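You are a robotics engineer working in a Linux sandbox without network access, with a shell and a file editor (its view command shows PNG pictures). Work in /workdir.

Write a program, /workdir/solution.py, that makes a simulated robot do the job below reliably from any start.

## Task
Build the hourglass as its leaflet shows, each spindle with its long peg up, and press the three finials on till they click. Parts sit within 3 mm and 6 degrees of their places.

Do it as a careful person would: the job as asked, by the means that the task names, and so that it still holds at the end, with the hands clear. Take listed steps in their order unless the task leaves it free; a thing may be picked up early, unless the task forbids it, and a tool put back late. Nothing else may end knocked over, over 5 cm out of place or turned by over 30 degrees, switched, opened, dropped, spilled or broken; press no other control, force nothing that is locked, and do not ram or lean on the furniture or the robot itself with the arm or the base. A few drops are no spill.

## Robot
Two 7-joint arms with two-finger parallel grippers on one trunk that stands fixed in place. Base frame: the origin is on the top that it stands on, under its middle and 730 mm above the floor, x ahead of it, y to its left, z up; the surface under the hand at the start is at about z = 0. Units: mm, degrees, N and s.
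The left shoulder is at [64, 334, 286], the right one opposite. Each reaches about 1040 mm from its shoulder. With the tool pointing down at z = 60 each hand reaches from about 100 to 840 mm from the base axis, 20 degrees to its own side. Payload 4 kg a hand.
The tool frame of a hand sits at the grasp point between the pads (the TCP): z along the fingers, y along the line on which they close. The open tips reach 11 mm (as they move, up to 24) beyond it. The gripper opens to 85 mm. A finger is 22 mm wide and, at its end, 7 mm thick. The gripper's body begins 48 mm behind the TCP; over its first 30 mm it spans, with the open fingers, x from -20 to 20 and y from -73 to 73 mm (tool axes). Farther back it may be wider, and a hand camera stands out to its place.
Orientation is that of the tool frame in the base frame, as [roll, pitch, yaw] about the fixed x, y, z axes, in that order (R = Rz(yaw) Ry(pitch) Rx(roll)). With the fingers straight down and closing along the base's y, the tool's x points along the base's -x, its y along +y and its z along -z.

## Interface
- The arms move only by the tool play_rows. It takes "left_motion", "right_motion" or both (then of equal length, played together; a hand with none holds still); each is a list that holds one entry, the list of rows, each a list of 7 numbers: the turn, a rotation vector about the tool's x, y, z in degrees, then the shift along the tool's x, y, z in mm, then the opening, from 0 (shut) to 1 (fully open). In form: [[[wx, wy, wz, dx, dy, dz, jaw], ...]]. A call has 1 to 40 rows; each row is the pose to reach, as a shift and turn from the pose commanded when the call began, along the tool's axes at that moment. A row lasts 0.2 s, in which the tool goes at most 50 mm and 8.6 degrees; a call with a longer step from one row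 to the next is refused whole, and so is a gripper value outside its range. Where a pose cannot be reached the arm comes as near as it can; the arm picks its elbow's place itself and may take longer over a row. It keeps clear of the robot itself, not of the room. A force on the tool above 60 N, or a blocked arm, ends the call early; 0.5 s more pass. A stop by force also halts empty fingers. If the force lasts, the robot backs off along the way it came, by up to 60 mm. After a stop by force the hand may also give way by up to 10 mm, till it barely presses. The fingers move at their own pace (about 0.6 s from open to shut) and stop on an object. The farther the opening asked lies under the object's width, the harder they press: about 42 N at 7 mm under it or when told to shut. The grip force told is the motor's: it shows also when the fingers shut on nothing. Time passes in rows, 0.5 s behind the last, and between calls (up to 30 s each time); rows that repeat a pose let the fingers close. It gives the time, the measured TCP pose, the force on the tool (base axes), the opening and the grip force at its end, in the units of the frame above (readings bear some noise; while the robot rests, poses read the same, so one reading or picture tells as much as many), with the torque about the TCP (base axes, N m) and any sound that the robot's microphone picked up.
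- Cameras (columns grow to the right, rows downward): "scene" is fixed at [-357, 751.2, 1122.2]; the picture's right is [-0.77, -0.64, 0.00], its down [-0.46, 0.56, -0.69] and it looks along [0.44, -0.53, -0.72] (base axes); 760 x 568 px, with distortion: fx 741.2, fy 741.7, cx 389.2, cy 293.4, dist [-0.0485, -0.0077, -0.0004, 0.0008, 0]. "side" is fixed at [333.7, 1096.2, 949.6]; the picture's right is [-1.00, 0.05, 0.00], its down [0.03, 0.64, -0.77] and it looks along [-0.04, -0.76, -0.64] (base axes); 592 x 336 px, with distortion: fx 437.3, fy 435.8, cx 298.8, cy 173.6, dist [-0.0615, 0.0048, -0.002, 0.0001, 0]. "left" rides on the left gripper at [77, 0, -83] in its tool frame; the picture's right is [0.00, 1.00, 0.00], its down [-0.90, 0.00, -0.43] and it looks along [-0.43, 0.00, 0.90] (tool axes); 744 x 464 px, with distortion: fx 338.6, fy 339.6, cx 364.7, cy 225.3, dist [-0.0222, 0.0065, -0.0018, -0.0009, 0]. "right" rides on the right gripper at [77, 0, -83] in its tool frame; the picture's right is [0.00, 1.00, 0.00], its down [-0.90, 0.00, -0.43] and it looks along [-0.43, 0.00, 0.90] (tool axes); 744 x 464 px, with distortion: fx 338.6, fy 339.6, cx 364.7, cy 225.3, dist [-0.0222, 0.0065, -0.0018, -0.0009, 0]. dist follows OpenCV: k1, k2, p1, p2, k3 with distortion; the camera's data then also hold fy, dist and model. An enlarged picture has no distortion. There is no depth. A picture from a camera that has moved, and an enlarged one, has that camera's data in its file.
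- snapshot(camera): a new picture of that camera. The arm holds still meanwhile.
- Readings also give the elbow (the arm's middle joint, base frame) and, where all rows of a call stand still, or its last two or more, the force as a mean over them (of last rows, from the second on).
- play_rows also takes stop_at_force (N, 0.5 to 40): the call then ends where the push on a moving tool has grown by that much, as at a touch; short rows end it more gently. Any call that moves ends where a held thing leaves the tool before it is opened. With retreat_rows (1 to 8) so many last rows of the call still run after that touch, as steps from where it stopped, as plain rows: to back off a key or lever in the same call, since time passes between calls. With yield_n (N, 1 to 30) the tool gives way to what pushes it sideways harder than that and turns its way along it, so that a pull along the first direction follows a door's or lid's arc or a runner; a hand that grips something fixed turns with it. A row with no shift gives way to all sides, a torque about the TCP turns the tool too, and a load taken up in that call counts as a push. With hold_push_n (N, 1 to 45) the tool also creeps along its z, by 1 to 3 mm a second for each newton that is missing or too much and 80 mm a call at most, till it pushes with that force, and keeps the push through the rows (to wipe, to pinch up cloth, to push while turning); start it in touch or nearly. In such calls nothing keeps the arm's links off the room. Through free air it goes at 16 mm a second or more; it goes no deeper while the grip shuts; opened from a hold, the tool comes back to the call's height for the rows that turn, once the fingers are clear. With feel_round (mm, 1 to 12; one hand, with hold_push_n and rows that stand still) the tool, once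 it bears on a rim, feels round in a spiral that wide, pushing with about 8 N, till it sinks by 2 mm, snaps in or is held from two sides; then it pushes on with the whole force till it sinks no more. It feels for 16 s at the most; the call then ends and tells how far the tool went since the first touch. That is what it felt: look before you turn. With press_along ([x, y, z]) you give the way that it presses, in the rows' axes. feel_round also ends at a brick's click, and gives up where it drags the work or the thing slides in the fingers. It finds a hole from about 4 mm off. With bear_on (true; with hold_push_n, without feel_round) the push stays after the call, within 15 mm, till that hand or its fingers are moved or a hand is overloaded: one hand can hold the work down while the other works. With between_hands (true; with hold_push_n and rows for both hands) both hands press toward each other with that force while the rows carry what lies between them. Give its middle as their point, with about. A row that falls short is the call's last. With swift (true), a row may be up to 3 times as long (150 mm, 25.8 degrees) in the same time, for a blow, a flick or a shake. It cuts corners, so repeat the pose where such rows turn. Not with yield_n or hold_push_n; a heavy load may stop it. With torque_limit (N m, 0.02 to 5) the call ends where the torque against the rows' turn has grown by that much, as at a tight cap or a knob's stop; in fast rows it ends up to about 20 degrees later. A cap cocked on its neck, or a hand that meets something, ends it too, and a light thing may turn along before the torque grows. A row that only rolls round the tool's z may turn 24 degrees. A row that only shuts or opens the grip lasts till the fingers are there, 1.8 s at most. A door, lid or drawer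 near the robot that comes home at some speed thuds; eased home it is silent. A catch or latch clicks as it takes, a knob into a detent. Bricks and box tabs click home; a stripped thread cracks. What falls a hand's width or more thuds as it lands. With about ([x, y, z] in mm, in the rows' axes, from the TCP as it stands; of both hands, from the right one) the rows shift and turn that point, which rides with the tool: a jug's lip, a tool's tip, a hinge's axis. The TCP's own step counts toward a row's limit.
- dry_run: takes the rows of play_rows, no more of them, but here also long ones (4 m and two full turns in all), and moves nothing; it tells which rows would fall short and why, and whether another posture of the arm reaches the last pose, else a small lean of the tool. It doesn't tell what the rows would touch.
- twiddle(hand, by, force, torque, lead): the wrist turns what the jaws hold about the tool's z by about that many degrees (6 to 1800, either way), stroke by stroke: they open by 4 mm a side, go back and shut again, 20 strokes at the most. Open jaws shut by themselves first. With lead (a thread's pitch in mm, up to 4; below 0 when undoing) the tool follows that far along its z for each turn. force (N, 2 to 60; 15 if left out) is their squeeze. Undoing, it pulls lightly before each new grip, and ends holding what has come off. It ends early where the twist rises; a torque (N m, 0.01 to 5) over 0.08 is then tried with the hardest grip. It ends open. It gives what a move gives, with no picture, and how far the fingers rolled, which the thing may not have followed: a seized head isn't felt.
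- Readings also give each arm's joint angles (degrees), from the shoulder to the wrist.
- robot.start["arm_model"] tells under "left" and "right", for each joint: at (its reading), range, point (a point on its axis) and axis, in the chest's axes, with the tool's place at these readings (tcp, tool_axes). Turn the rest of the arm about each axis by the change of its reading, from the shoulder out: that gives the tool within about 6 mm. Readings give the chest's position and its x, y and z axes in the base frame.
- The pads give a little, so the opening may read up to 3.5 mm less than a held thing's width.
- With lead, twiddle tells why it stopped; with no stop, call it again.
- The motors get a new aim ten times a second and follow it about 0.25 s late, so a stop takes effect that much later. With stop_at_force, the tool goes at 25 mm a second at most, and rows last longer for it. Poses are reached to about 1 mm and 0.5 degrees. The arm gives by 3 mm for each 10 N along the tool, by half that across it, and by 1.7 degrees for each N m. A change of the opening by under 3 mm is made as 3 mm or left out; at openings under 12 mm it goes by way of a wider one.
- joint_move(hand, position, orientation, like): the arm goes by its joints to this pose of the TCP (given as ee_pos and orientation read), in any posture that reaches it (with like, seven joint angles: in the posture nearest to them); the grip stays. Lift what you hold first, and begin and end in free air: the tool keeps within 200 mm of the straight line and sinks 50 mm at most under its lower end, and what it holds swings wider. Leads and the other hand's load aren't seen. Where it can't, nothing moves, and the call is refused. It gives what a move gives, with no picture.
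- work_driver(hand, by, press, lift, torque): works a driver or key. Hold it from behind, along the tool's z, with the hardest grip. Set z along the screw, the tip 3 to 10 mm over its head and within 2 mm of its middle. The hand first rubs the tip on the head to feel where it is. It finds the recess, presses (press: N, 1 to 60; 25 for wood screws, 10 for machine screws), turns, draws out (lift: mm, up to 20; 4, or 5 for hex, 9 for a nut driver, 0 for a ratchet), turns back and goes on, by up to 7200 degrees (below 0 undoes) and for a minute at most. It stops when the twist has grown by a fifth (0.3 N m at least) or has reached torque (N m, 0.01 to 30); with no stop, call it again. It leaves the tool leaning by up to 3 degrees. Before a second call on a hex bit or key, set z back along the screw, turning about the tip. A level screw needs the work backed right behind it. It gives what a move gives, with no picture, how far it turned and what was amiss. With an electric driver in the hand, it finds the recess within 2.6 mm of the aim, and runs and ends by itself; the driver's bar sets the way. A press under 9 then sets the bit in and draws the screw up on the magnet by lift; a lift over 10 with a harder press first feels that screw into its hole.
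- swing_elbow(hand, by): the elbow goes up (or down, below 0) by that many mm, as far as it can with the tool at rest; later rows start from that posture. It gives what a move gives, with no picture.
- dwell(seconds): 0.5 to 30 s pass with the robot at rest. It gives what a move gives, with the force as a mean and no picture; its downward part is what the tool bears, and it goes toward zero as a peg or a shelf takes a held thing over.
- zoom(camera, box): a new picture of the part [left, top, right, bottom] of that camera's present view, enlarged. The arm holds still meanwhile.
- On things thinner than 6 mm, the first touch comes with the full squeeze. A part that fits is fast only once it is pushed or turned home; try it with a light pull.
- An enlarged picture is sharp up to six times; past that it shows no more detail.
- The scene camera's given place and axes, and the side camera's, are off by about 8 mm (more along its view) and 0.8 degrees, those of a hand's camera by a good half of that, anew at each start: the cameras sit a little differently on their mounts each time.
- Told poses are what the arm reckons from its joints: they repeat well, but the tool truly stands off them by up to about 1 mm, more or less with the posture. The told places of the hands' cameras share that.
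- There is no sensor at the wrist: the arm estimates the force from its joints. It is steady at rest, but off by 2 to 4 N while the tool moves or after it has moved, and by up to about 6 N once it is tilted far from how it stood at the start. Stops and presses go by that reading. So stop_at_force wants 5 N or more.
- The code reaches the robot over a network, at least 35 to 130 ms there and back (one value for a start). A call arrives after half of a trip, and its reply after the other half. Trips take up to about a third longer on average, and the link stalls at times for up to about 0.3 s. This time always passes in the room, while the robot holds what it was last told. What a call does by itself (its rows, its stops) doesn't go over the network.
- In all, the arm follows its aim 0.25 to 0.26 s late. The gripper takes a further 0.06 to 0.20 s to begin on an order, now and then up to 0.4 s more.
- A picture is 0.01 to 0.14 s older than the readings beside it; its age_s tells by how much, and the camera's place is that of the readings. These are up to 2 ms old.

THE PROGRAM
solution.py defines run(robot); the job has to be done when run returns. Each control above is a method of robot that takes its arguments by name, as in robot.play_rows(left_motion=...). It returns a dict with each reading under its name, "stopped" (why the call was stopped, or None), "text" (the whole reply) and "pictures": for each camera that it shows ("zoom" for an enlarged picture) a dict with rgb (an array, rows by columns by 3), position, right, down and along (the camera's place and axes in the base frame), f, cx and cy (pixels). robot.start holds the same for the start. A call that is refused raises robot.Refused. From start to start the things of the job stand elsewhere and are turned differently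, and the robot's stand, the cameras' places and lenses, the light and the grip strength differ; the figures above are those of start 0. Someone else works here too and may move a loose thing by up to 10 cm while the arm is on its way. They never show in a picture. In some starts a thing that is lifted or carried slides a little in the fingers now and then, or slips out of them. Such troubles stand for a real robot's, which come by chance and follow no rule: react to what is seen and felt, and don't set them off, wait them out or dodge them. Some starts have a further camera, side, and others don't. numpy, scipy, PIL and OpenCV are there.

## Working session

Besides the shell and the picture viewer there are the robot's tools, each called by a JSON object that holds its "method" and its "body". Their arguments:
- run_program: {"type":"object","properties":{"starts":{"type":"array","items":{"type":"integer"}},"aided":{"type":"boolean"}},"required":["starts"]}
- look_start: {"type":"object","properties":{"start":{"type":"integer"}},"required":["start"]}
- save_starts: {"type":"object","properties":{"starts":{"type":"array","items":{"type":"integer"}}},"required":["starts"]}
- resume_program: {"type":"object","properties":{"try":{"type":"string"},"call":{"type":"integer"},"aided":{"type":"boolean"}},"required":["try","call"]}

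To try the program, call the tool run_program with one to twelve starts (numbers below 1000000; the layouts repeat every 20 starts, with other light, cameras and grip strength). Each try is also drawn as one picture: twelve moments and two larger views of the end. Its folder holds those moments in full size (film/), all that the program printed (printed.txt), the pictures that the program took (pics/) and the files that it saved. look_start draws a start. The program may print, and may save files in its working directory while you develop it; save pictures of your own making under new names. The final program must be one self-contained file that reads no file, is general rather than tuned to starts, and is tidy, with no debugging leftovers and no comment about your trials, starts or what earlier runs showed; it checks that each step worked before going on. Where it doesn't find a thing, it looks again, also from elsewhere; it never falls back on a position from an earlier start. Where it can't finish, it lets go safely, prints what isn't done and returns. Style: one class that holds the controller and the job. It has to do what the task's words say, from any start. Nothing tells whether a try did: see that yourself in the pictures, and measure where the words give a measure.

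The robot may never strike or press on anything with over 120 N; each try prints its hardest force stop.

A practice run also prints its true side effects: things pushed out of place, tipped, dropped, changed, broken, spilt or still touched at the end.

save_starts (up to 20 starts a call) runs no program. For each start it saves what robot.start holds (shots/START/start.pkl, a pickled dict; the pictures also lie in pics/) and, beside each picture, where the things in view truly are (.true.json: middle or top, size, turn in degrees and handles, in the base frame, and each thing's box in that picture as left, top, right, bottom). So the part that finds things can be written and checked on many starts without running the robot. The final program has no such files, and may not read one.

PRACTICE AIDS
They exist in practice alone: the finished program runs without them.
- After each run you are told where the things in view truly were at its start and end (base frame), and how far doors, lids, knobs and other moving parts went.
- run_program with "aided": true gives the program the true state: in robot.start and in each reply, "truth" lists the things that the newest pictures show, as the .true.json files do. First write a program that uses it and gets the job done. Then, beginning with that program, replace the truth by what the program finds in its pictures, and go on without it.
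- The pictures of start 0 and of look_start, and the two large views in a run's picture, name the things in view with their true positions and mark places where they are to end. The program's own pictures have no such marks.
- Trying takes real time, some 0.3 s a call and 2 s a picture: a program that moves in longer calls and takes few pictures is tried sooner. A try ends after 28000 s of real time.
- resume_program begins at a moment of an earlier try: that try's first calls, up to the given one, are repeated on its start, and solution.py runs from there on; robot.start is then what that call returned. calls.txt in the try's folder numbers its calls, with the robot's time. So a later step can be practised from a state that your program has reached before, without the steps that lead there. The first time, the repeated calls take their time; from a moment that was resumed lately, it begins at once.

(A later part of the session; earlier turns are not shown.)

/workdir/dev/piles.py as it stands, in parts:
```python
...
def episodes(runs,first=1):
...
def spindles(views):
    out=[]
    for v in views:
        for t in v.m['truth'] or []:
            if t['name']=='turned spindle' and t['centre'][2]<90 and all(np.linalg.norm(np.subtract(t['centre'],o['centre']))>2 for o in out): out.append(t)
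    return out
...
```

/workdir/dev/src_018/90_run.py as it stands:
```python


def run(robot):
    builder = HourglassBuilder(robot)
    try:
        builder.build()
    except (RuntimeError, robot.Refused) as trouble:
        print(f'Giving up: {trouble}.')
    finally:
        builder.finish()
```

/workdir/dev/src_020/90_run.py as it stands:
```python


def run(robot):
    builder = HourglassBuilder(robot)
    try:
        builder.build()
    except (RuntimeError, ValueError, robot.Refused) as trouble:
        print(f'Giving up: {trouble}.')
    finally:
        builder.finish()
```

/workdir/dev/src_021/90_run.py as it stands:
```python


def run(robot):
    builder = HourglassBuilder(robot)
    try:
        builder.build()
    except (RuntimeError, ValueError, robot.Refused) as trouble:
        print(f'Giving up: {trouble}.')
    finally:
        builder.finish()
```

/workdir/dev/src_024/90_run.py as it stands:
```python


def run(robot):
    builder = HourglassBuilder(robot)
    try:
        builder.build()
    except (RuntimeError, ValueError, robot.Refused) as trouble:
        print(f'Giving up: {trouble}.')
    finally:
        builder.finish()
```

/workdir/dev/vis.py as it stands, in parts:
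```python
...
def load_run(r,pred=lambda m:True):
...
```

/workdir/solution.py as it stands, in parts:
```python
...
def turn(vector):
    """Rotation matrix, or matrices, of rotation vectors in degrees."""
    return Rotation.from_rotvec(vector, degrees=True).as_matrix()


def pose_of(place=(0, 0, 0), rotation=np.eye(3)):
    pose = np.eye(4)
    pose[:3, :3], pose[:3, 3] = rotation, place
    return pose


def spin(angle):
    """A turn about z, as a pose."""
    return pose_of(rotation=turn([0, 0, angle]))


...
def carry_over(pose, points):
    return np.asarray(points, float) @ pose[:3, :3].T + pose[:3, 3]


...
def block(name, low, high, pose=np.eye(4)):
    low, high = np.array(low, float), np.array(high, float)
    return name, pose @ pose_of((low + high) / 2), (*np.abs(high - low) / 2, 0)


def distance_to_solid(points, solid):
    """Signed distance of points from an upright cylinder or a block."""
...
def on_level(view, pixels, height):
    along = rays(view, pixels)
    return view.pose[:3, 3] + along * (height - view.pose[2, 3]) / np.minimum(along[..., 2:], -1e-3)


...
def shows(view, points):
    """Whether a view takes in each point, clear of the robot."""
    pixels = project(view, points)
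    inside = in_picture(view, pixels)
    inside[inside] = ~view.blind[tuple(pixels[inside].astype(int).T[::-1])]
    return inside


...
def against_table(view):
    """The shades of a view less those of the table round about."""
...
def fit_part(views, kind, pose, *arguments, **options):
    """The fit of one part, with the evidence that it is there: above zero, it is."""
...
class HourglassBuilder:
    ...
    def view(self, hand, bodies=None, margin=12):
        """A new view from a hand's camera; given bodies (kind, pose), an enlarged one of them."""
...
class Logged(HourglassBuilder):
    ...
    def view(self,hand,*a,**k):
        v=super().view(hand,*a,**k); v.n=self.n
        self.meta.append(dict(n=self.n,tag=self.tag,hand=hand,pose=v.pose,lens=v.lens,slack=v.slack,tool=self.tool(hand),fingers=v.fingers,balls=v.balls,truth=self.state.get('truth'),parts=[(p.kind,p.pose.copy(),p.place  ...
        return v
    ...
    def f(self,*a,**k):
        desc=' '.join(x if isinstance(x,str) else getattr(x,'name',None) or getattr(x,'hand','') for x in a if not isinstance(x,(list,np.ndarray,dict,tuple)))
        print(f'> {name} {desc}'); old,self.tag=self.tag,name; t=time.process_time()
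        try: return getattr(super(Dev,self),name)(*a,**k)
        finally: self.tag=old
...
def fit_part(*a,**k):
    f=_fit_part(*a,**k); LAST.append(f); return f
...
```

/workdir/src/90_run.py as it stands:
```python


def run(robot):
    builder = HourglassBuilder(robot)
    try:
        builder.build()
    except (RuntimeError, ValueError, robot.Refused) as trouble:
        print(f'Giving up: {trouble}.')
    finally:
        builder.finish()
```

View /workdir/v/show.png

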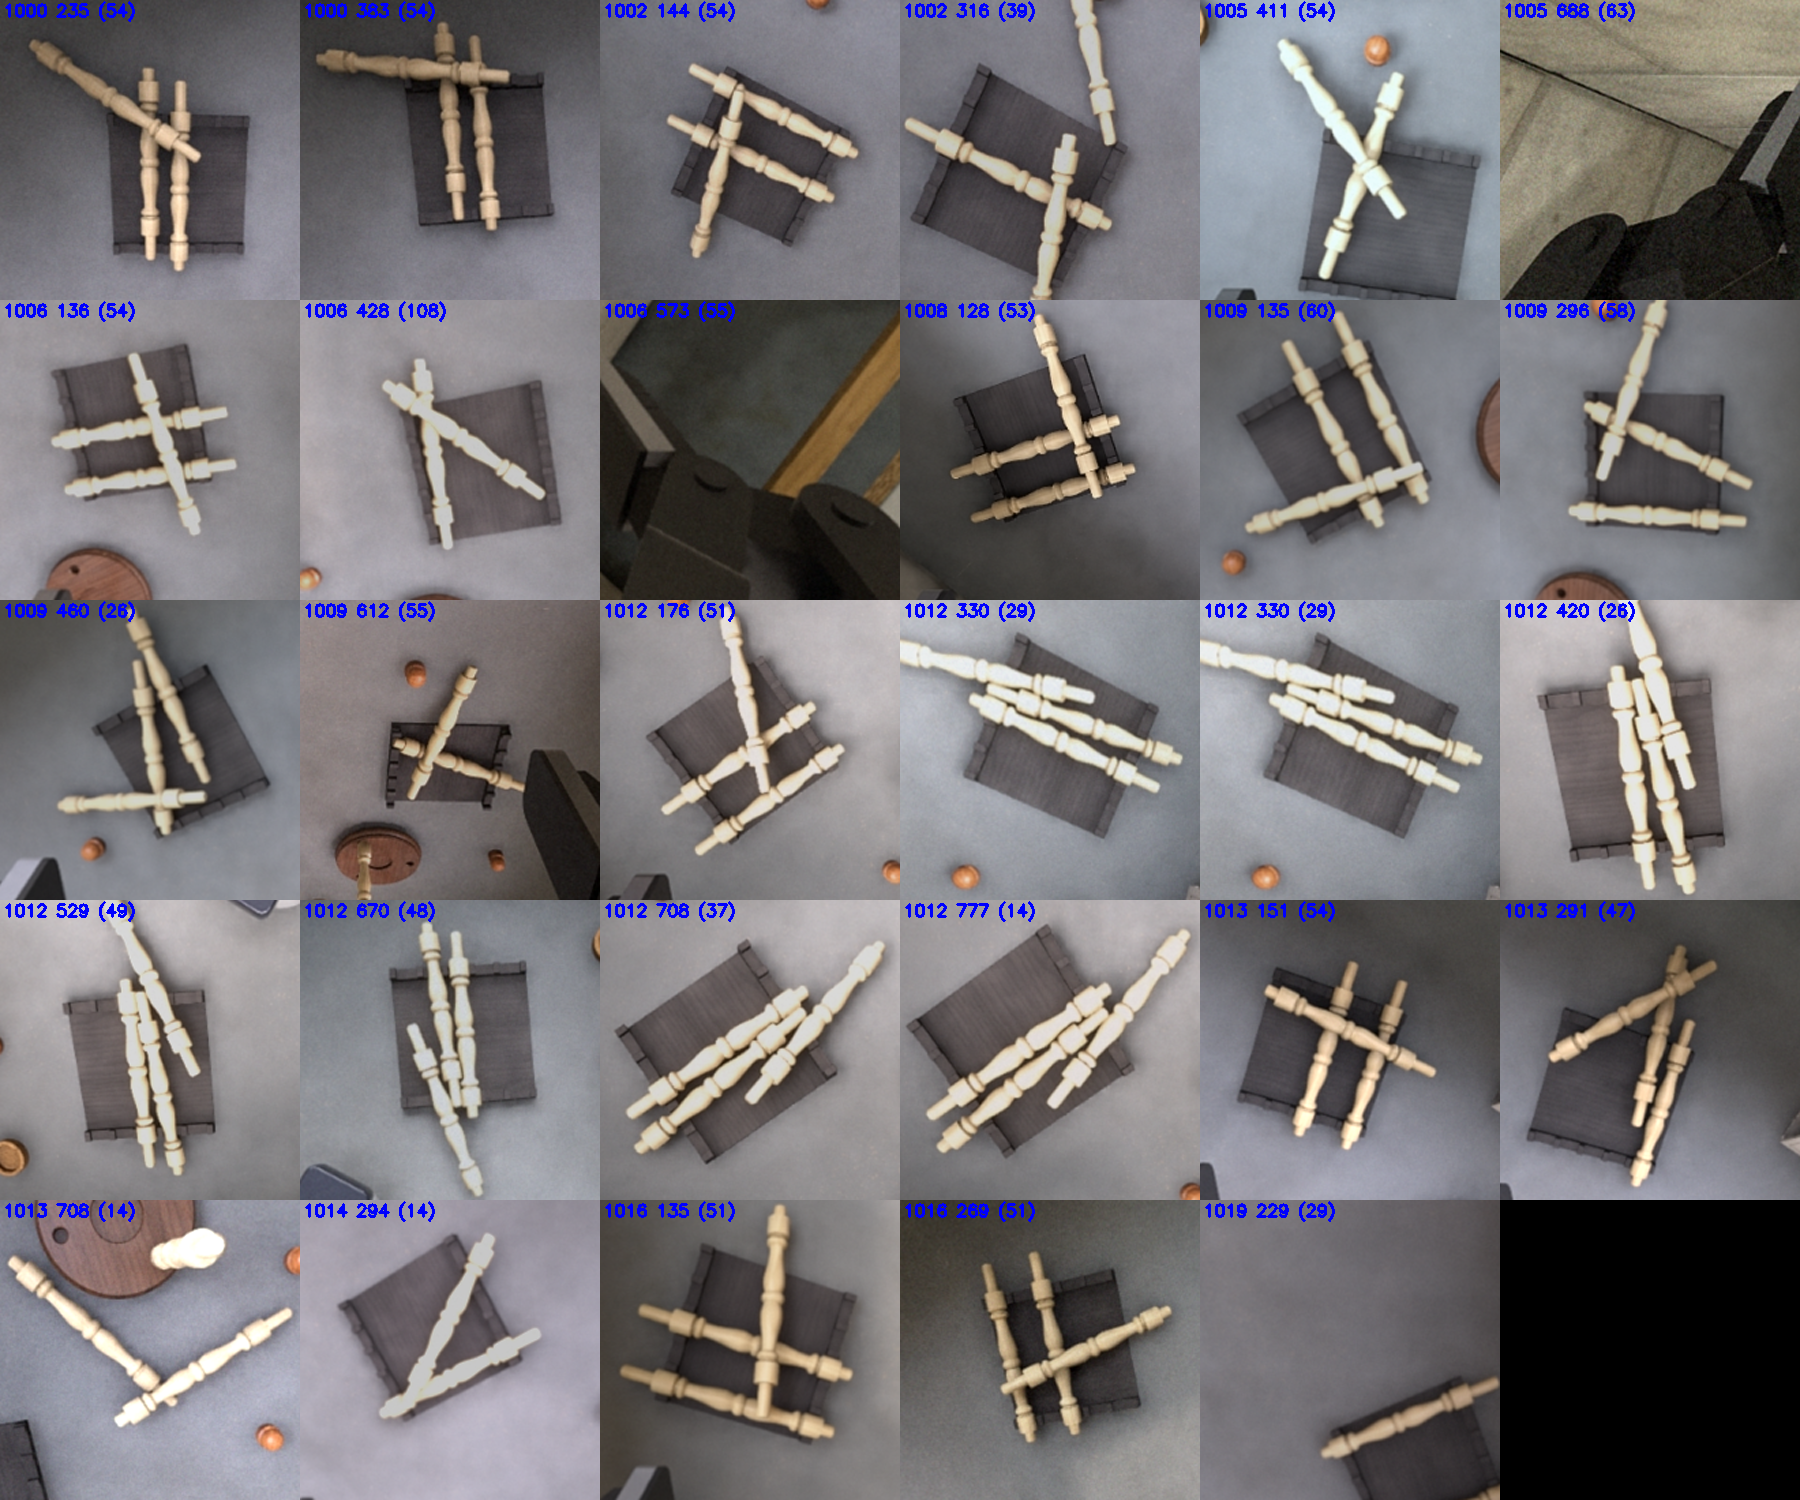

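```bash
cd /workdir && dev/build.sh src/90_run.py && cat > dev/t36.py <<'EOF'
from piles import *
from solution import *
def streaks_in(view, height=24):
    pale = np.clip(against_table(view) @ np.float32([1, -2, 1]) / 0.5, 0, 1)
    across, along = np.abs(np.mgrid[-14:15:2, -102:103:2])
    inside, beside = (across < 5) & (along < 88), (across > 11) | (along > 90)
    pattern = inside / inside.sum() - 0.6 * beside / beside.sum()
    middle, peaks = on_level(view, view.lens[:2, 2], height), []
    for angle in range(0, 180, 2):
        corner = pose_of(middle) @ spin(angle) @ pose_of([-400, -400, 0])
        warp = view.lens @ (np.linalg.inv(view.pose) @ corner)[:3, [0, 1, 3]] * [2, 2, 1]
        flat = cv2.warpPerspective(pale, warp, (400, 400), flags=cv2.INTER_LINEAR | cv2.WARP_INVERSE_MAP)
        scores = cv2.filter2D(flat, -1, pattern)
        for row, column in np.argwhere((scores > 0.45) & (scores == cv2.dilate(scores, np.ones((9, 41))))):
            peaks.append((scores[row, column], corner @ pose_of([2 * column, 2 * row, 0])))
    streaks = []
    for sc, pose in sorted(peaks, key=lambda peak: -peak[0]):
        line = carry_over(pose, np.outer(np.linspace(-80, 80, 9), [1, 0, 0]))
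        if all(np.mean(distance_to_solid(line, block('', [-88, -1, -1], [88, 1, 1], other)) < 9) < 0.45 for _,other in streaks):
            streaks.append((sc,pose))
    return streaks[:5]
def starts(pose): return [pose @ spin(angle) @ pose_of([-7.5, 0, 0], turn([0, 90, 0])) for angle in (0, 180)]
if __name__=='__main__':
    E=list(episodes(sorted(glob.glob('runs/026_*')))); tot=hit=0; res=[]
    for r,s,ns,count in E[int(sys.argv[1])::2]:
        vs=load_run(r,lambda m:m['n'] in ns[:3]); T=spindles(vs[:1]); T=[t for t in T if shows(vs[0],np.array([t['centre']],float))[0]]
        t0=time.time(); st=streaks_in(vs[0]); t1=time.time(); line=[]
        for sc,p in st:
            fs=[]
            for q in starts(p):
                for reach in (5,3): q=(f:=fit_part(vs,'spindle',q,(12,12,12,10,10,5),reach=reach)).pose
                fs.append(f)
            fs.sort(key=lambda f:-f.share); f=fs[0]; c=carry_over(f.pose,[0,0,7.5])
            t=min(T,key=lambda t:np.linalg.norm(t['centre']-c)) if T else None
            d=np.linalg.norm(t['centre']-c) if t else 99
            line.append(f"{sc:.2f}>{f.share:.2f}/{fs[1].share:.2f} d{min(d,99):.0f}")
            res.append((r,s,f.pose,f.share,d))
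            if d<8 and f.share>.5: t['hit']=1
        h=sum('hit' in t for t in T); tot+=len(T); hit+=h
        if h<len(T) or len(st)>len(T): print(r[-4:],s,f'{h}/{len(T)}',' | '.join(line),f'{t1-t0:.1f}s',flush=True)
    print(hit,tot); pickle.dump(res,open(f'/tmp/t36_{sys.argv[1]}.pkl','wb'))
EOF
export OMP_NUM_THREADS=1; python dev/t36.py 0 > /tmp/a.txt & python dev/t36.py 1 > /tmp/b.txt; wait; cat /tmp/a.txt /tmp/b.txt
```

```text
1000 141 3/3 0.98>0.81/0.43 d2 | 0.97>0.81/0.44 d2 | 0.95>0.81/0.43 d3 | 0.69>0.34/0.33 d99 | 0.65>0.38/0.35 d99 1.7s
1000 235 3/3 0.93>0.75/0.44 d3 | 0.93>0.77/0.44 d3 | 0.90>0.74/0.45 d2 | 0.67>0.39/0.35 d99 | 0.64>0.43/0.41 d99 1.8s
1002 144 3/3 0.98>0.77/0.44 d3 | 0.95>0.77/0.45 d3 | 0.92>0.74/0.39 d2 | 0.73>0.43/0.43 d99 | 0.52>0.31/0.29 d99 2.1s
1002 316 3/3 0.94>0.78/0.42 d1 | 0.94>0.78/0.42 d1 | 0.68>0.26/0.24 d99 | 0.66>0.79/0.45 d2 | 0.61>0.24/0.23 d99 2.1s
1003 182 3/3 0.98>0.75/0.43 d3 | 0.97>0.74/0.42 d3 | 0.95>0.75/0.42 d3 | 0.57>0.31/0.24 d99 | 0.56>0.32/0.24 d99 1.7s
1003 301 1/1 0.92>0.79/0.40 d1 | 0.63>0.22/0.19 d99 | 0.62>0.24/0.23 d99 | 0.59>0.31/0.31 d99 | 0.57>0.33/0.25 d99 2.3s
1003 371 2/2 0.99>0.79/0.42 d2 | 0.90>0.72/0.43 d1 | 0.74>0.37/0.36 d99 | 0.72>0.32/0.31 d99 | 0.71>0.31/0.31 d99 2.5s
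1003 455 1/1 0.98>0.77/0.43 d3 | 0.71>0.37/0.36 d99 | 0.64>0.33/0.30 d99 | 0.63>0.22/0.22 d99 | 0.63>0.21/0.21 d99 1.6s
1005 141 3/3 0.99>0.80/0.40 d2 | 0.99>0.81/0.41 d2 | 0.98>0.80/0.40 d2 | 0.65>0.00/0.00 d99 | 0.57>0.00/0.00 d99 1.7s
1005 195 3/3 0.98>0.79/0.44 d2 | 0.98>0.78/0.43 d2 | 0.97>0.77/0.43 d2 | 0.64>0.26/0.23 d99 | 0.60>0.22/0.22 d99 2.3s
1005 310 2/2 0.99>0.79/0.41 d3 | 0.93>0.79/0.40 d3 | 0.69>0.20/0.20 d99 | 0.68>0.00/0.00 d99 | 0.64>0.00/0.00 d99 1.9s
1005 362 2/2 0.97>0.81/0.43 d2 | 0.95>0.81/0.43 d3 | 0.72>0.29/0.27 d99 | 0.59>0.29/0.23 d99 | 0.56>0.27/0.25 d99 1.8s
1005 688 0/0 0.49>0.00/0.00 d99 1.6s
1006 280 3/3 0.97>0.71/0.44 d0 | 0.93>0.72/0.44 d2 | 0.91>0.75/0.44 d2 | 0.64>0.29/0.28 d99 | 0.59>0.38/0.35 d99 2.1s
1006 386 2/2 0.89>0.75/0.43 d2 | 0.85>0.77/0.43 d1 | 0.76>0.35/0.34 d99 | 0.59>0.12/0.10 d99 | 0.57>0.32/0.32 d99 1.5s
1008 274 2/3 0.98>0.84/0.44 d1 | 0.92>0.82/0.68 d1 | 0.83>0.45/0.39 d20 | 0.70>0.35/0.35 d99 | 0.67>0.31/0.30 d99 2.2s
1008 367 1/2 0.98>0.87/0.46 d1 | 0.71>0.45/0.43 d99 | 0.70>0.77/0.53 d15 | 0.69>0.00/0.00 d99 | 0.65>0.16/0.14 d99 1.4s
1008 435 1/1 0.98>0.00/0.00 d99 | 0.96>0.86/0.47 d1 | 0.71>0.00/0.00 d99 | 0.64>0.43/0.39 d99 | 0.63>0.22/0.20 d99 1.8s
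1009 135 3/3 0.97>0.73/0.41 d2 | 0.95>0.74/0.42 d2 | 0.92>0.73/0.42 d2 | 0.80>0.39/0.36 d99 | 0.79>0.45/0.39 d99 4.5s
1009 460 3/3 0.92>0.75/0.43 d2 | 0.88>0.70/0.43 d3 | 0.87>0.68/0.46 d1 | 0.82>0.44/0.41 d99 | 0.75>0.11/0.09 d99 3.0s
1012 120 2/3 0.82>0.79/0.43 d3 | 0.77>0.80/0.43 d2 | 0.75>0.35/0.35 d99 | 0.67>0.33/0.28 d99 | 0.66>0.28/0.00 d99 2.3s
1012 330 3/3 0.88>0.80/0.44 d2 | 0.78>0.77/0.48 d1 | 0.76>0.74/0.45 d3 | 0.68>0.34/0.34 d99 | 0.68>0.28/0.28 d99 2.5s
1012 420 3/3 0.86>0.82/0.42 d1 | 0.76>0.79/0.45 d2 | 0.69>0.42/0.40 d99 | 0.69>0.78/0.43 d2 | 0.58>0.32/0.32 d99 1.8s
1012 529 3/3 0.80>0.81/0.48 d2 | 0.76>0.78/0.48 d5 | 0.69>0.76/0.42 d5 | 0.59>0.36/0.35 d99 | 0.56>0.27/0.25 d99 1.5s
1012 708 3/3 0.84>0.77/0.45 d0 | 0.79>0.69/0.39 d0 | 0.76>0.74/0.46 d0 | 0.73>0.38/0.38 d99 | 0.59>0.30/0.29 d25 1.6s
1013 151 3/3 0.95>0.76/0.42 d1 | 0.94>0.75/0.43 d1 | 0.90>0.76/0.44 d1 | 0.75>0.33/0.32 d99 | 0.74>0.35/0.33 d99 1.9s
1013 418 3/3 0.96>0.79/0.46 d1 | 0.95>0.77/0.43 d1 | 0.92>0.77/0.43 d2 | 0.69>0.23/0.21 d99 | 0.68>0.30/0.30 d99 1.6s
1013 501 2/2 0.97>0.81/0.43 d2 | 0.96>0.76/0.47 d2 | 0.78>0.37/0.36 d99 | 0.75>0.35/0.33 d99 | 0.74>0.36/0.31 d99 2.5s
1013 708 2/2 0.92>0.74/0.41 d1 | 0.92>0.74/0.42 d1 | 0.71>0.39/0.38 d99 | 0.61>0.31/0.30 d99 | 0.49>0.33/0.33 d99 1.5s
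1014 167 3/3 0.96>0.80/0.44 d2 | 0.94>0.81/0.45 d2 | 0.85>0.75/0.42 d3 | 0.61>0.00/0.00 d99 | 0.60>0.39/0.36 d99 1.7s
1014 267 2/2 0.95>0.74/0.42 d2 | 0.95>0.72/0.40 d3 | 0.67>0.00/0.00 d99 | 0.64>0.02/0.02 d99 | 0.61>0.17/0.16 d99 2.5s
1014 344 2/2 0.91>0.71/0.39 d4 | 0.89>0.69/0.41 d1 | 0.69>0.00/0.00 d99 | 0.63>0.08/0.06 d99 | 0.63>0.23/0.23 d99 2.1s
1014 448 1/1 0.94>0.81/0.45 d5 | 0.71>0.00/0.00 d99 | 0.64>0.27/0.25 d99 | 0.60>0.00/0.00 d99 | 0.59>0.00/0.00 d99 1.3s
1016 135 3/3 0.98>0.74/0.39 d2 | 0.95>0.73/0.37 d1 | 0.93>0.69/0.34 d1 | 0.59>0.36/0.34 d99 | 0.57>0.22/0.20 d99 1.7s
1016 405 3/3 0.98>0.76/0.42 d3 | 0.94>0.71/0.43 d3 | 0.90>0.74/0.43 d3 | 0.78>0.40/0.35 d99 | 0.68>0.39/0.36 d99 2.1s
1019 159 3/3 0.99>0.72/0.40 d4 | 0.99>0.71/0.39 d4 | 0.99>0.73/0.41 d5 | 0.74>0.32/0.32 d99 | 0.70>0.29/0.27 d99 2.4s
1019 229 2/2 0.97>0.72/0.43 d3 | 0.96>0.72/0.41 d4 | 0.74>0.32/0.31 d99 | 0.74>0.31/0.29 d99 | 0.72>0.31/0.27 d99 2.2s
1019 394 2/2 0.98>0.74/0.43 d4 | 0.96>0.76/0.47 d3 | 0.60>0.30/0.28 d99 | 0.59>0.19/0.17 d99 | 0.58>0.19/0.18 d99 2.5s
1019 452 2/2 0.97>0.69/0.40 d3 | 0.97>0.68/0.40 d2 | 0.83>0.36/0.33 d99 | 0.72>0.30/0.29 d99 | 0.65>0.31/0.29 d99 2.9s
1019 536 1/1 0.94>0.76/0.42 d4 | 0.80>0.34/0.34 d99 | 0.75>0.36/0.32 d99 | 0.73>0.30/0.29 d99 | 0.72>0.32/0.30 d99 2.4s
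1019 603 1/1 0.98>0.71/0.41 d3 | 0.78>0.35/0.33 d99 | 0.75>0.36/0.35 d99 | 0.71>0.30/0.28 d99 | 0.69>0.35/0.32 d99 2.6s
93 96
1000 206 3/3 0.97>0.82/0.40 d2 | 0.96>0.82/0.41 d2 | 0.95>0.78/0.45 d3 | 0.46>0.31/0.27 d16 2.0s
1000 383 3/3 0.95>0.76/0.44 d3 | 0.94>0.76/0.45 d3 | 0.91>0.74/0.47 d3 | 0.57>0.36/0.32 d99 | 0.56>0.00/0.00 d99 1.7s
1002 289 3/3 0.94>0.75/0.44 d3 | 0.94>0.73/0.44 d2 | 0.93>0.79/0.45 d3 | 0.70>0.43/0.40 d99 | 0.65>0.37/0.36 d99 2.1s
1003 153 3/3 0.99>0.75/0.39 d1 | 0.99>0.76/0.40 d1 | 0.95>0.75/0.39 d2 | 0.63>0.28/0.25 d99 | 0.62>0.24/0.24 d99 2.6s
1003 209 3/3 1.00>0.76/0.42 d0 | 0.97>0.76/0.42 d2 | 0.97>0.74/0.42 d1 | 0.69>0.45/0.40 d99 | 0.67>0.40/0.38 d99 3.6s
1003 345 2/2 0.93>0.77/0.42 d2 | 0.88>0.71/0.42 d1 | 0.74>0.35/0.32 d99 | 0.63>0.32/0.30 d99 | 0.62>0.33/0.29 d99 2.4s
1003 429 1/1 0.94>0.79/0.44 d2 | 0.73>0.34/0.32 d99 | 0.69>0.34/0.31 d99 | 0.64>0.40/0.39 d99 | 0.63>0.30/0.29 d99 2.1s
1003 482 1/1 0.94>0.75/0.39 d1 | 0.46>0.19/0.18 d99 1.5s
1005 165 3/3 0.99>0.79/0.39 d1 | 0.97>0.77/0.40 d1 | 0.97>0.78/0.39 d1 | 0.67>0.30/0.29 d99 | 0.60>0.21/0.20 d99 1.8s
1005 242 2/2 0.99>0.79/0.43 d2 | 0.98>0.80/0.43 d3 | 0.59>0.36/0.34 d99 | 0.53>0.24/0.24 d99 | 0.52>0.24/0.22 d99 2.2s
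1005 338 2/2 0.99>0.80/0.43 d2 | 0.95>0.80/0.43 d3 | 0.65>0.31/0.31 d99 | 0.64>0.32/0.30 d99 | 0.63>0.26/0.26 d99 2.4s
1005 411 2/2 0.95>0.72/0.38 d2 | 0.90>0.72/0.39 d1 | 0.55>0.31/0.31 d99 | 0.54>0.00/0.00 d99 | 0.52>0.32/0.32 d99 1.7s
1006 136 3/3 0.90>0.69/0.40 d1 | 0.88>0.72/0.41 d1 | 0.86>0.72/0.42 d2 | 0.65>0.37/0.33 d99 | 0.51>0.36/0.35 d99 1.7s
1006 308 3/3 0.96>0.76/0.42 d2 | 0.90>0.67/0.41 d3 | 0.83>0.77/0.47 d2 | 0.60>0.22/0.21 d99 | 0.54>0.36/0.36 d99 1.5s
1006 428 2/2 0.83>0.74/0.44 d2 | 0.79>0.34/0.30 d99 | 0.78>0.72/0.47 d2 | 0.61>0.15/0.12 d99 | 0.61>0.13/0.11 d99 1.9s
1008 128 3/3 0.96>0.82/0.47 d1 | 0.95>0.80/0.48 d2 | 0.92>0.83/0.47 d2 | 0.76>0.39/0.37 d99 | 0.76>0.25/0.24 d99 2.4s
1008 300 2/3 0.98>0.80/0.47 d1 | 0.92>0.84/0.46 d2 | 0.76>0.29/0.28 d99 | 0.76>0.51/0.42 d11 | 0.68>0.00/0.00 d99 2.0s
1008 399 1/1 0.93>0.80/0.47 d1 | 0.60>0.20/0.19 d99 | 0.59>0.00/0.00 d99 | 0.59>0.23/0.23 d99 | 0.58>0.24/0.23 d99 1.9s
1008 575 1/1 0.76>0.76/0.42 d1 | 0.74>0.35/0.32 d99 | 0.71>0.30/0.29 d99 | 0.69>0.00/0.00 d99 | 0.68>0.35/0.32 d99 4.7s
1009 296 3/3 0.98>0.71/0.41 d4 | 0.96>0.75/0.42 d5 | 0.94>0.70/0.43 d4 | 0.73>0.00/0.00 d99 | 0.62>0.00/0.00 d99 2.2s
1009 612 2/2 0.96>0.40/0.38 d99 | 0.94>0.73/0.43 d2 | 0.91>0.74/0.51 d2 | 0.65>0.34/0.33 d99 | 0.64>0.28/0.27 d99 3.4s
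1012 176 2/3 0.95>0.79/0.42 d3 | 0.92>0.77/0.42 d2 | 0.84>0.38/0.36 d21 | 0.68>0.37/0.37 d99 | 0.68>0.34/0.32 d99 1.6s
1012 330 3/3 0.88>0.80/0.44 d2 | 0.78>0.77/0.48 d1 | 0.76>0.74/0.45 d3 | 0.68>0.34/0.34 d99 | 0.68>0.28/0.28 d99 2.4s
1012 498 3/3 0.85>0.76/0.38 d2 | 0.78>0.74/0.41 d1 | 0.74>0.74/0.41 d2 | 0.61>0.30/0.29 d26 1.7s
1012 670 3/3 0.84>0.78/0.47 d1 | 0.82>0.74/0.41 d2 | 0.76>0.76/0.47 d2 | 0.66>0.00/0.00 d99 | 0.58>0.00/0.00 d99 1.7s
1012 777 3/3 0.83>0.79/0.41 d1 | 0.82>0.74/0.41 d2 | 0.78>0.77/0.45 d1 | 0.67>0.23/0.23 d99 | 0.61>0.30/0.28 d27 1.4s
1013 291 3/3 0.95>0.76/0.45 d1 | 0.93>0.77/0.45 d1 | 0.89>0.70/0.45 d2 | 0.75>0.34/0.33 d99 | 0.75>0.35/0.33 d99 2.6s
1013 475 2/2 0.98>0.81/0.44 d1 | 0.96>0.79/0.47 d2 | 0.84>0.46/0.36 d99 | 0.77>0.38/0.37 d99 | 0.68>0.37/0.30 d99 2.5s
1014 138 3/3 0.98>0.71/0.39 d2 | 0.98>0.73/0.42 d2 | 0.97>0.72/0.40 d1 | 0.70>0.22/0.21 d99 | 0.66>0.10/0.09 d99 4.3s
1014 195 3/3 0.97>0.75/0.41 d5 | 0.92>0.75/0.41 d4 | 0.89>0.75/0.42 d4 | 0.65>0.18/0.17 d99 | 0.62>0.10/0.09 d99 1.9s
1014 294 2/2 0.92>0.48/0.44 d99 | 0.84>0.67/0.40 d4 | 0.83>0.67/0.42 d3 | 0.71>0.42/0.35 d99 | 0.71>0.19/0.18 d99 3.1s
1014 421 1/1 0.96>0.81/0.44 d2 | 0.69>0.13/0.11 d99 | 0.68>0.32/0.31 d99 | 0.67>0.24/0.19 d99 | 0.65>0.22/0.21 d99 1.7s
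1014 475 1/1 0.96>0.80/0.48 d3 | 0.58>0.28/0.28 d99 | 0.57>0.19/0.18 d99 | 0.51>0.29/0.27 d99 | 0.49>0.00/0.00 d99 1.7s
1016 269 3/3 0.95>0.77/0.42 d1 | 0.95>0.76/0.47 d1 | 0.92>0.76/0.38 d3 | 0.80>0.42/0.38 d99 | 0.72>0.39/0.29 d99 2.2s
1016 431 3/3 0.92>0.71/0.43 d5 | 0.91>0.75/0.38 d4 | 0.90>0.74/0.44 d4 | 0.75>0.00/0.00 d99 | 0.71>0.35/0.35 d99 2.3s
1019 185 3/3 0.99>0.69/0.40 d4 | 0.99>0.71/0.40 d3 | 0.98>0.70/0.40 d3 | 0.75>0.00/0.00 d99 | 0.73>0.35/0.33 d99 2.5s
1019 320 1/3 0.92>0.74/0.44 d2 | 0.78>0.77/0.38 d14 | 0.77>0.40/0.40 d99 | 0.75>0.36/0.36 d99 | 0.70>0.43/0.38 d99 5.0s
1019 424 2/2 0.94>0.69/0.40 d2 | 0.93>0.68/0.43 d2 | 0.66>0.35/0.30 d99 | 0.66>0.32/0.32 d99 | 0.61>0.16/0.16 d99 2.1s
1019 510 1/1 0.98>0.70/0.42 d2 | 0.76>0.34/0.34 d99 | 0.72>0.30/0.28 d99 | 0.71>0.29/0.28 d99 | 0.70>0.30/0.27 d99 1.5s
1019 561 1/1 0.94>0.76/0.39 d2 | 0.87>0.35/0.34 d99 | 0.80>0.36/0.36 d99 | 0.69>0.33/0.31 d99 | 0.67>0.37/0.33 d99 1.2s
91 95
```

```bash
cd /workdir; ls; ls src dev; wc -l src/*; cat dev/t36.py
```

```text
dev
pics
runs
shots
solution.py
src
start0
v
dev:
S_.py
ba.py
ba2.py
ba3.py
base0.py
build.sh
cl.py
col.py
coll1.py
coll2.py
dt1.py
ed.py
ev.sh
fake.py
geo.py
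harness.py
job0.py
job1.py
job2.py
job3.py
kin.py
lay.py
m1.py
m2.py
m3.py
mont.py
pf1.py
piles.py
r1.py
reg.py
resume.py
sb.sh
scans.py
show.py
sim.py
sol_013.py
src_015
src_016
src_017
src_018
src_020
src_021
src_024
st1.py
st2.py
st3.py
state.py
summ.py
t1.py
t10.py
t11.py
t12.py
t13.py
t14.py
t15.py
t16.py
t17.py
t18.py
t19.py
t2.py
t20.py
t21.py
t22.py
t23.py
t24.py
t25.py
t26.py
t27.py
t28.py
t3.py
t30.py
t31.py
t32.py
t32b.py
t33.py
t34.py
t35.py
t36.py
t4.py
t5.py
t6.py
t7.py
t8.py
t9.py
t_kin.py
vis.py

src:
10_head.py
15_shapes.py
20_vision.py
22_fit.py
30_motion.py
40_look.py
50_job.py
90_run.py
   324 src/10_head.py
   122 src/15_shapes.py
   175 src/20_vision.py
   133 src/22_fit.py
   330 src/30_motion.py
   376 src/40_look.py
   343 src/50_job.py
    10 src/90_run.py
  1813 total
from piles import *
from solution import *
def streaks_in(view, height=24):
    pale = np.clip(against_table(view) @ np.float32([1, -2, 1]) / 0.5, 0, 1)
    across, along = np.abs(np.mgrid[-14:15:2, -102:103:2])
    inside, beside = (across < 5) & (along < 88), (across > 11) | (along > 90)
    pattern = inside / inside.sum() - 0.6 * beside / beside.sum()
    middle, peaks = on_level(view, view.lens[:2, 2], height), []
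    for angle in range(0, 180, 2):
        corner = pose_of(middle) @ spin(angle) @ pose_of([-400, -400, 0])
        warp = view.lens @ (np.linalg.inv(view.pose) @ corner)[:3, [0, 1, 3]] * [2, 2, 1]
        flat = cv2.warpPerspective(pale, warp, (400, 400), flags=cv2.INTER_LINEAR | cv2.WARP_INVERSE_MAP)
        scores = cv2.filter2D(flat, -1, pattern)
        for row, column in np.argwhere((scores > 0.45) & (scores == cv2.dilate(scores, np.ones((9, 41))))):
            peaks.append((scores[row, column], corner @ pose_of([2 * column, 2 * row, 0])))
    streaks = []
    for sc, pose in sorted(peaks, key=lambda peak: -peak[0]):
        line = carry_over(pose, np.outer(np.linspace(-80, 80, 9), [1, 0, 0]))
        if all(np.mean(distance_to_solid(line, block('', [-88, -1, -1], [88, 1, 1], other)) < 9) < 0.45 for _,other in streaks):
            streaks.append((sc,pose))
    return streaks[:5]
def starts(pose): return [pose @ spin(angle) @ pose_of([-7.5, 0, 0], turn([0, 90, 0])) for angle in (0, 180)]
if __name__=='__main__':
    E=list(episodes(sorted(glob.glob('runs/026_*')))); tot=hit=0; res=[]
    for r,s,ns,count in E[int(sys.argv[1])::2]:
        vs=load_run(r,lambda m:m['n'] in ns[:3]); T=spindles(vs[:1]); T=[t for t in T if shows(vs[0],np.array([t['centre']],float))[0]]
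        t0=time.time(); st=streaks_in(vs[0]); t1=time.time(); line=[]
        for sc,p in st:
            fs=[]
            for q in starts(p):
                for reach in (5,3): q=(f:=fit_part(vs,'spindle',q,(12,12,12,10,10,5),reach=reach)).pose
                fs.append(f)
            fs.sort(key=lambda f:-f.share); f=fs[0]; c=carry_over(f.pose,[0,0,7.5])
            t=min(T,key=lambda t:np.linalg.norm(t['centre']-c)) if T else None
            d=np.linalg.norm(t['centre']-c) if t else 99
            line.append(f"{sc:.2f}>{f.share:.2f}/{fs[1].share:.2f} d{min(d,99):.0f}")
            res.append((r,s,f.pose,f.share,d))
            if d<8 and f.share>.5: t['hit']=1
        h=sum('hit' in t for t in T); tot+=len(T); hit+=h
        if h<len(T) or len(st)>len(T): print(r[-4:],s,f'{h}/{len(T)}',' | '.join(line),f'{t1-t0:.1f}s',flush=True)
    print(hit,tot); pickle.dump(res,open(f'/tmp/t36_{sys.argv[1]}.pkl','wb'))
```

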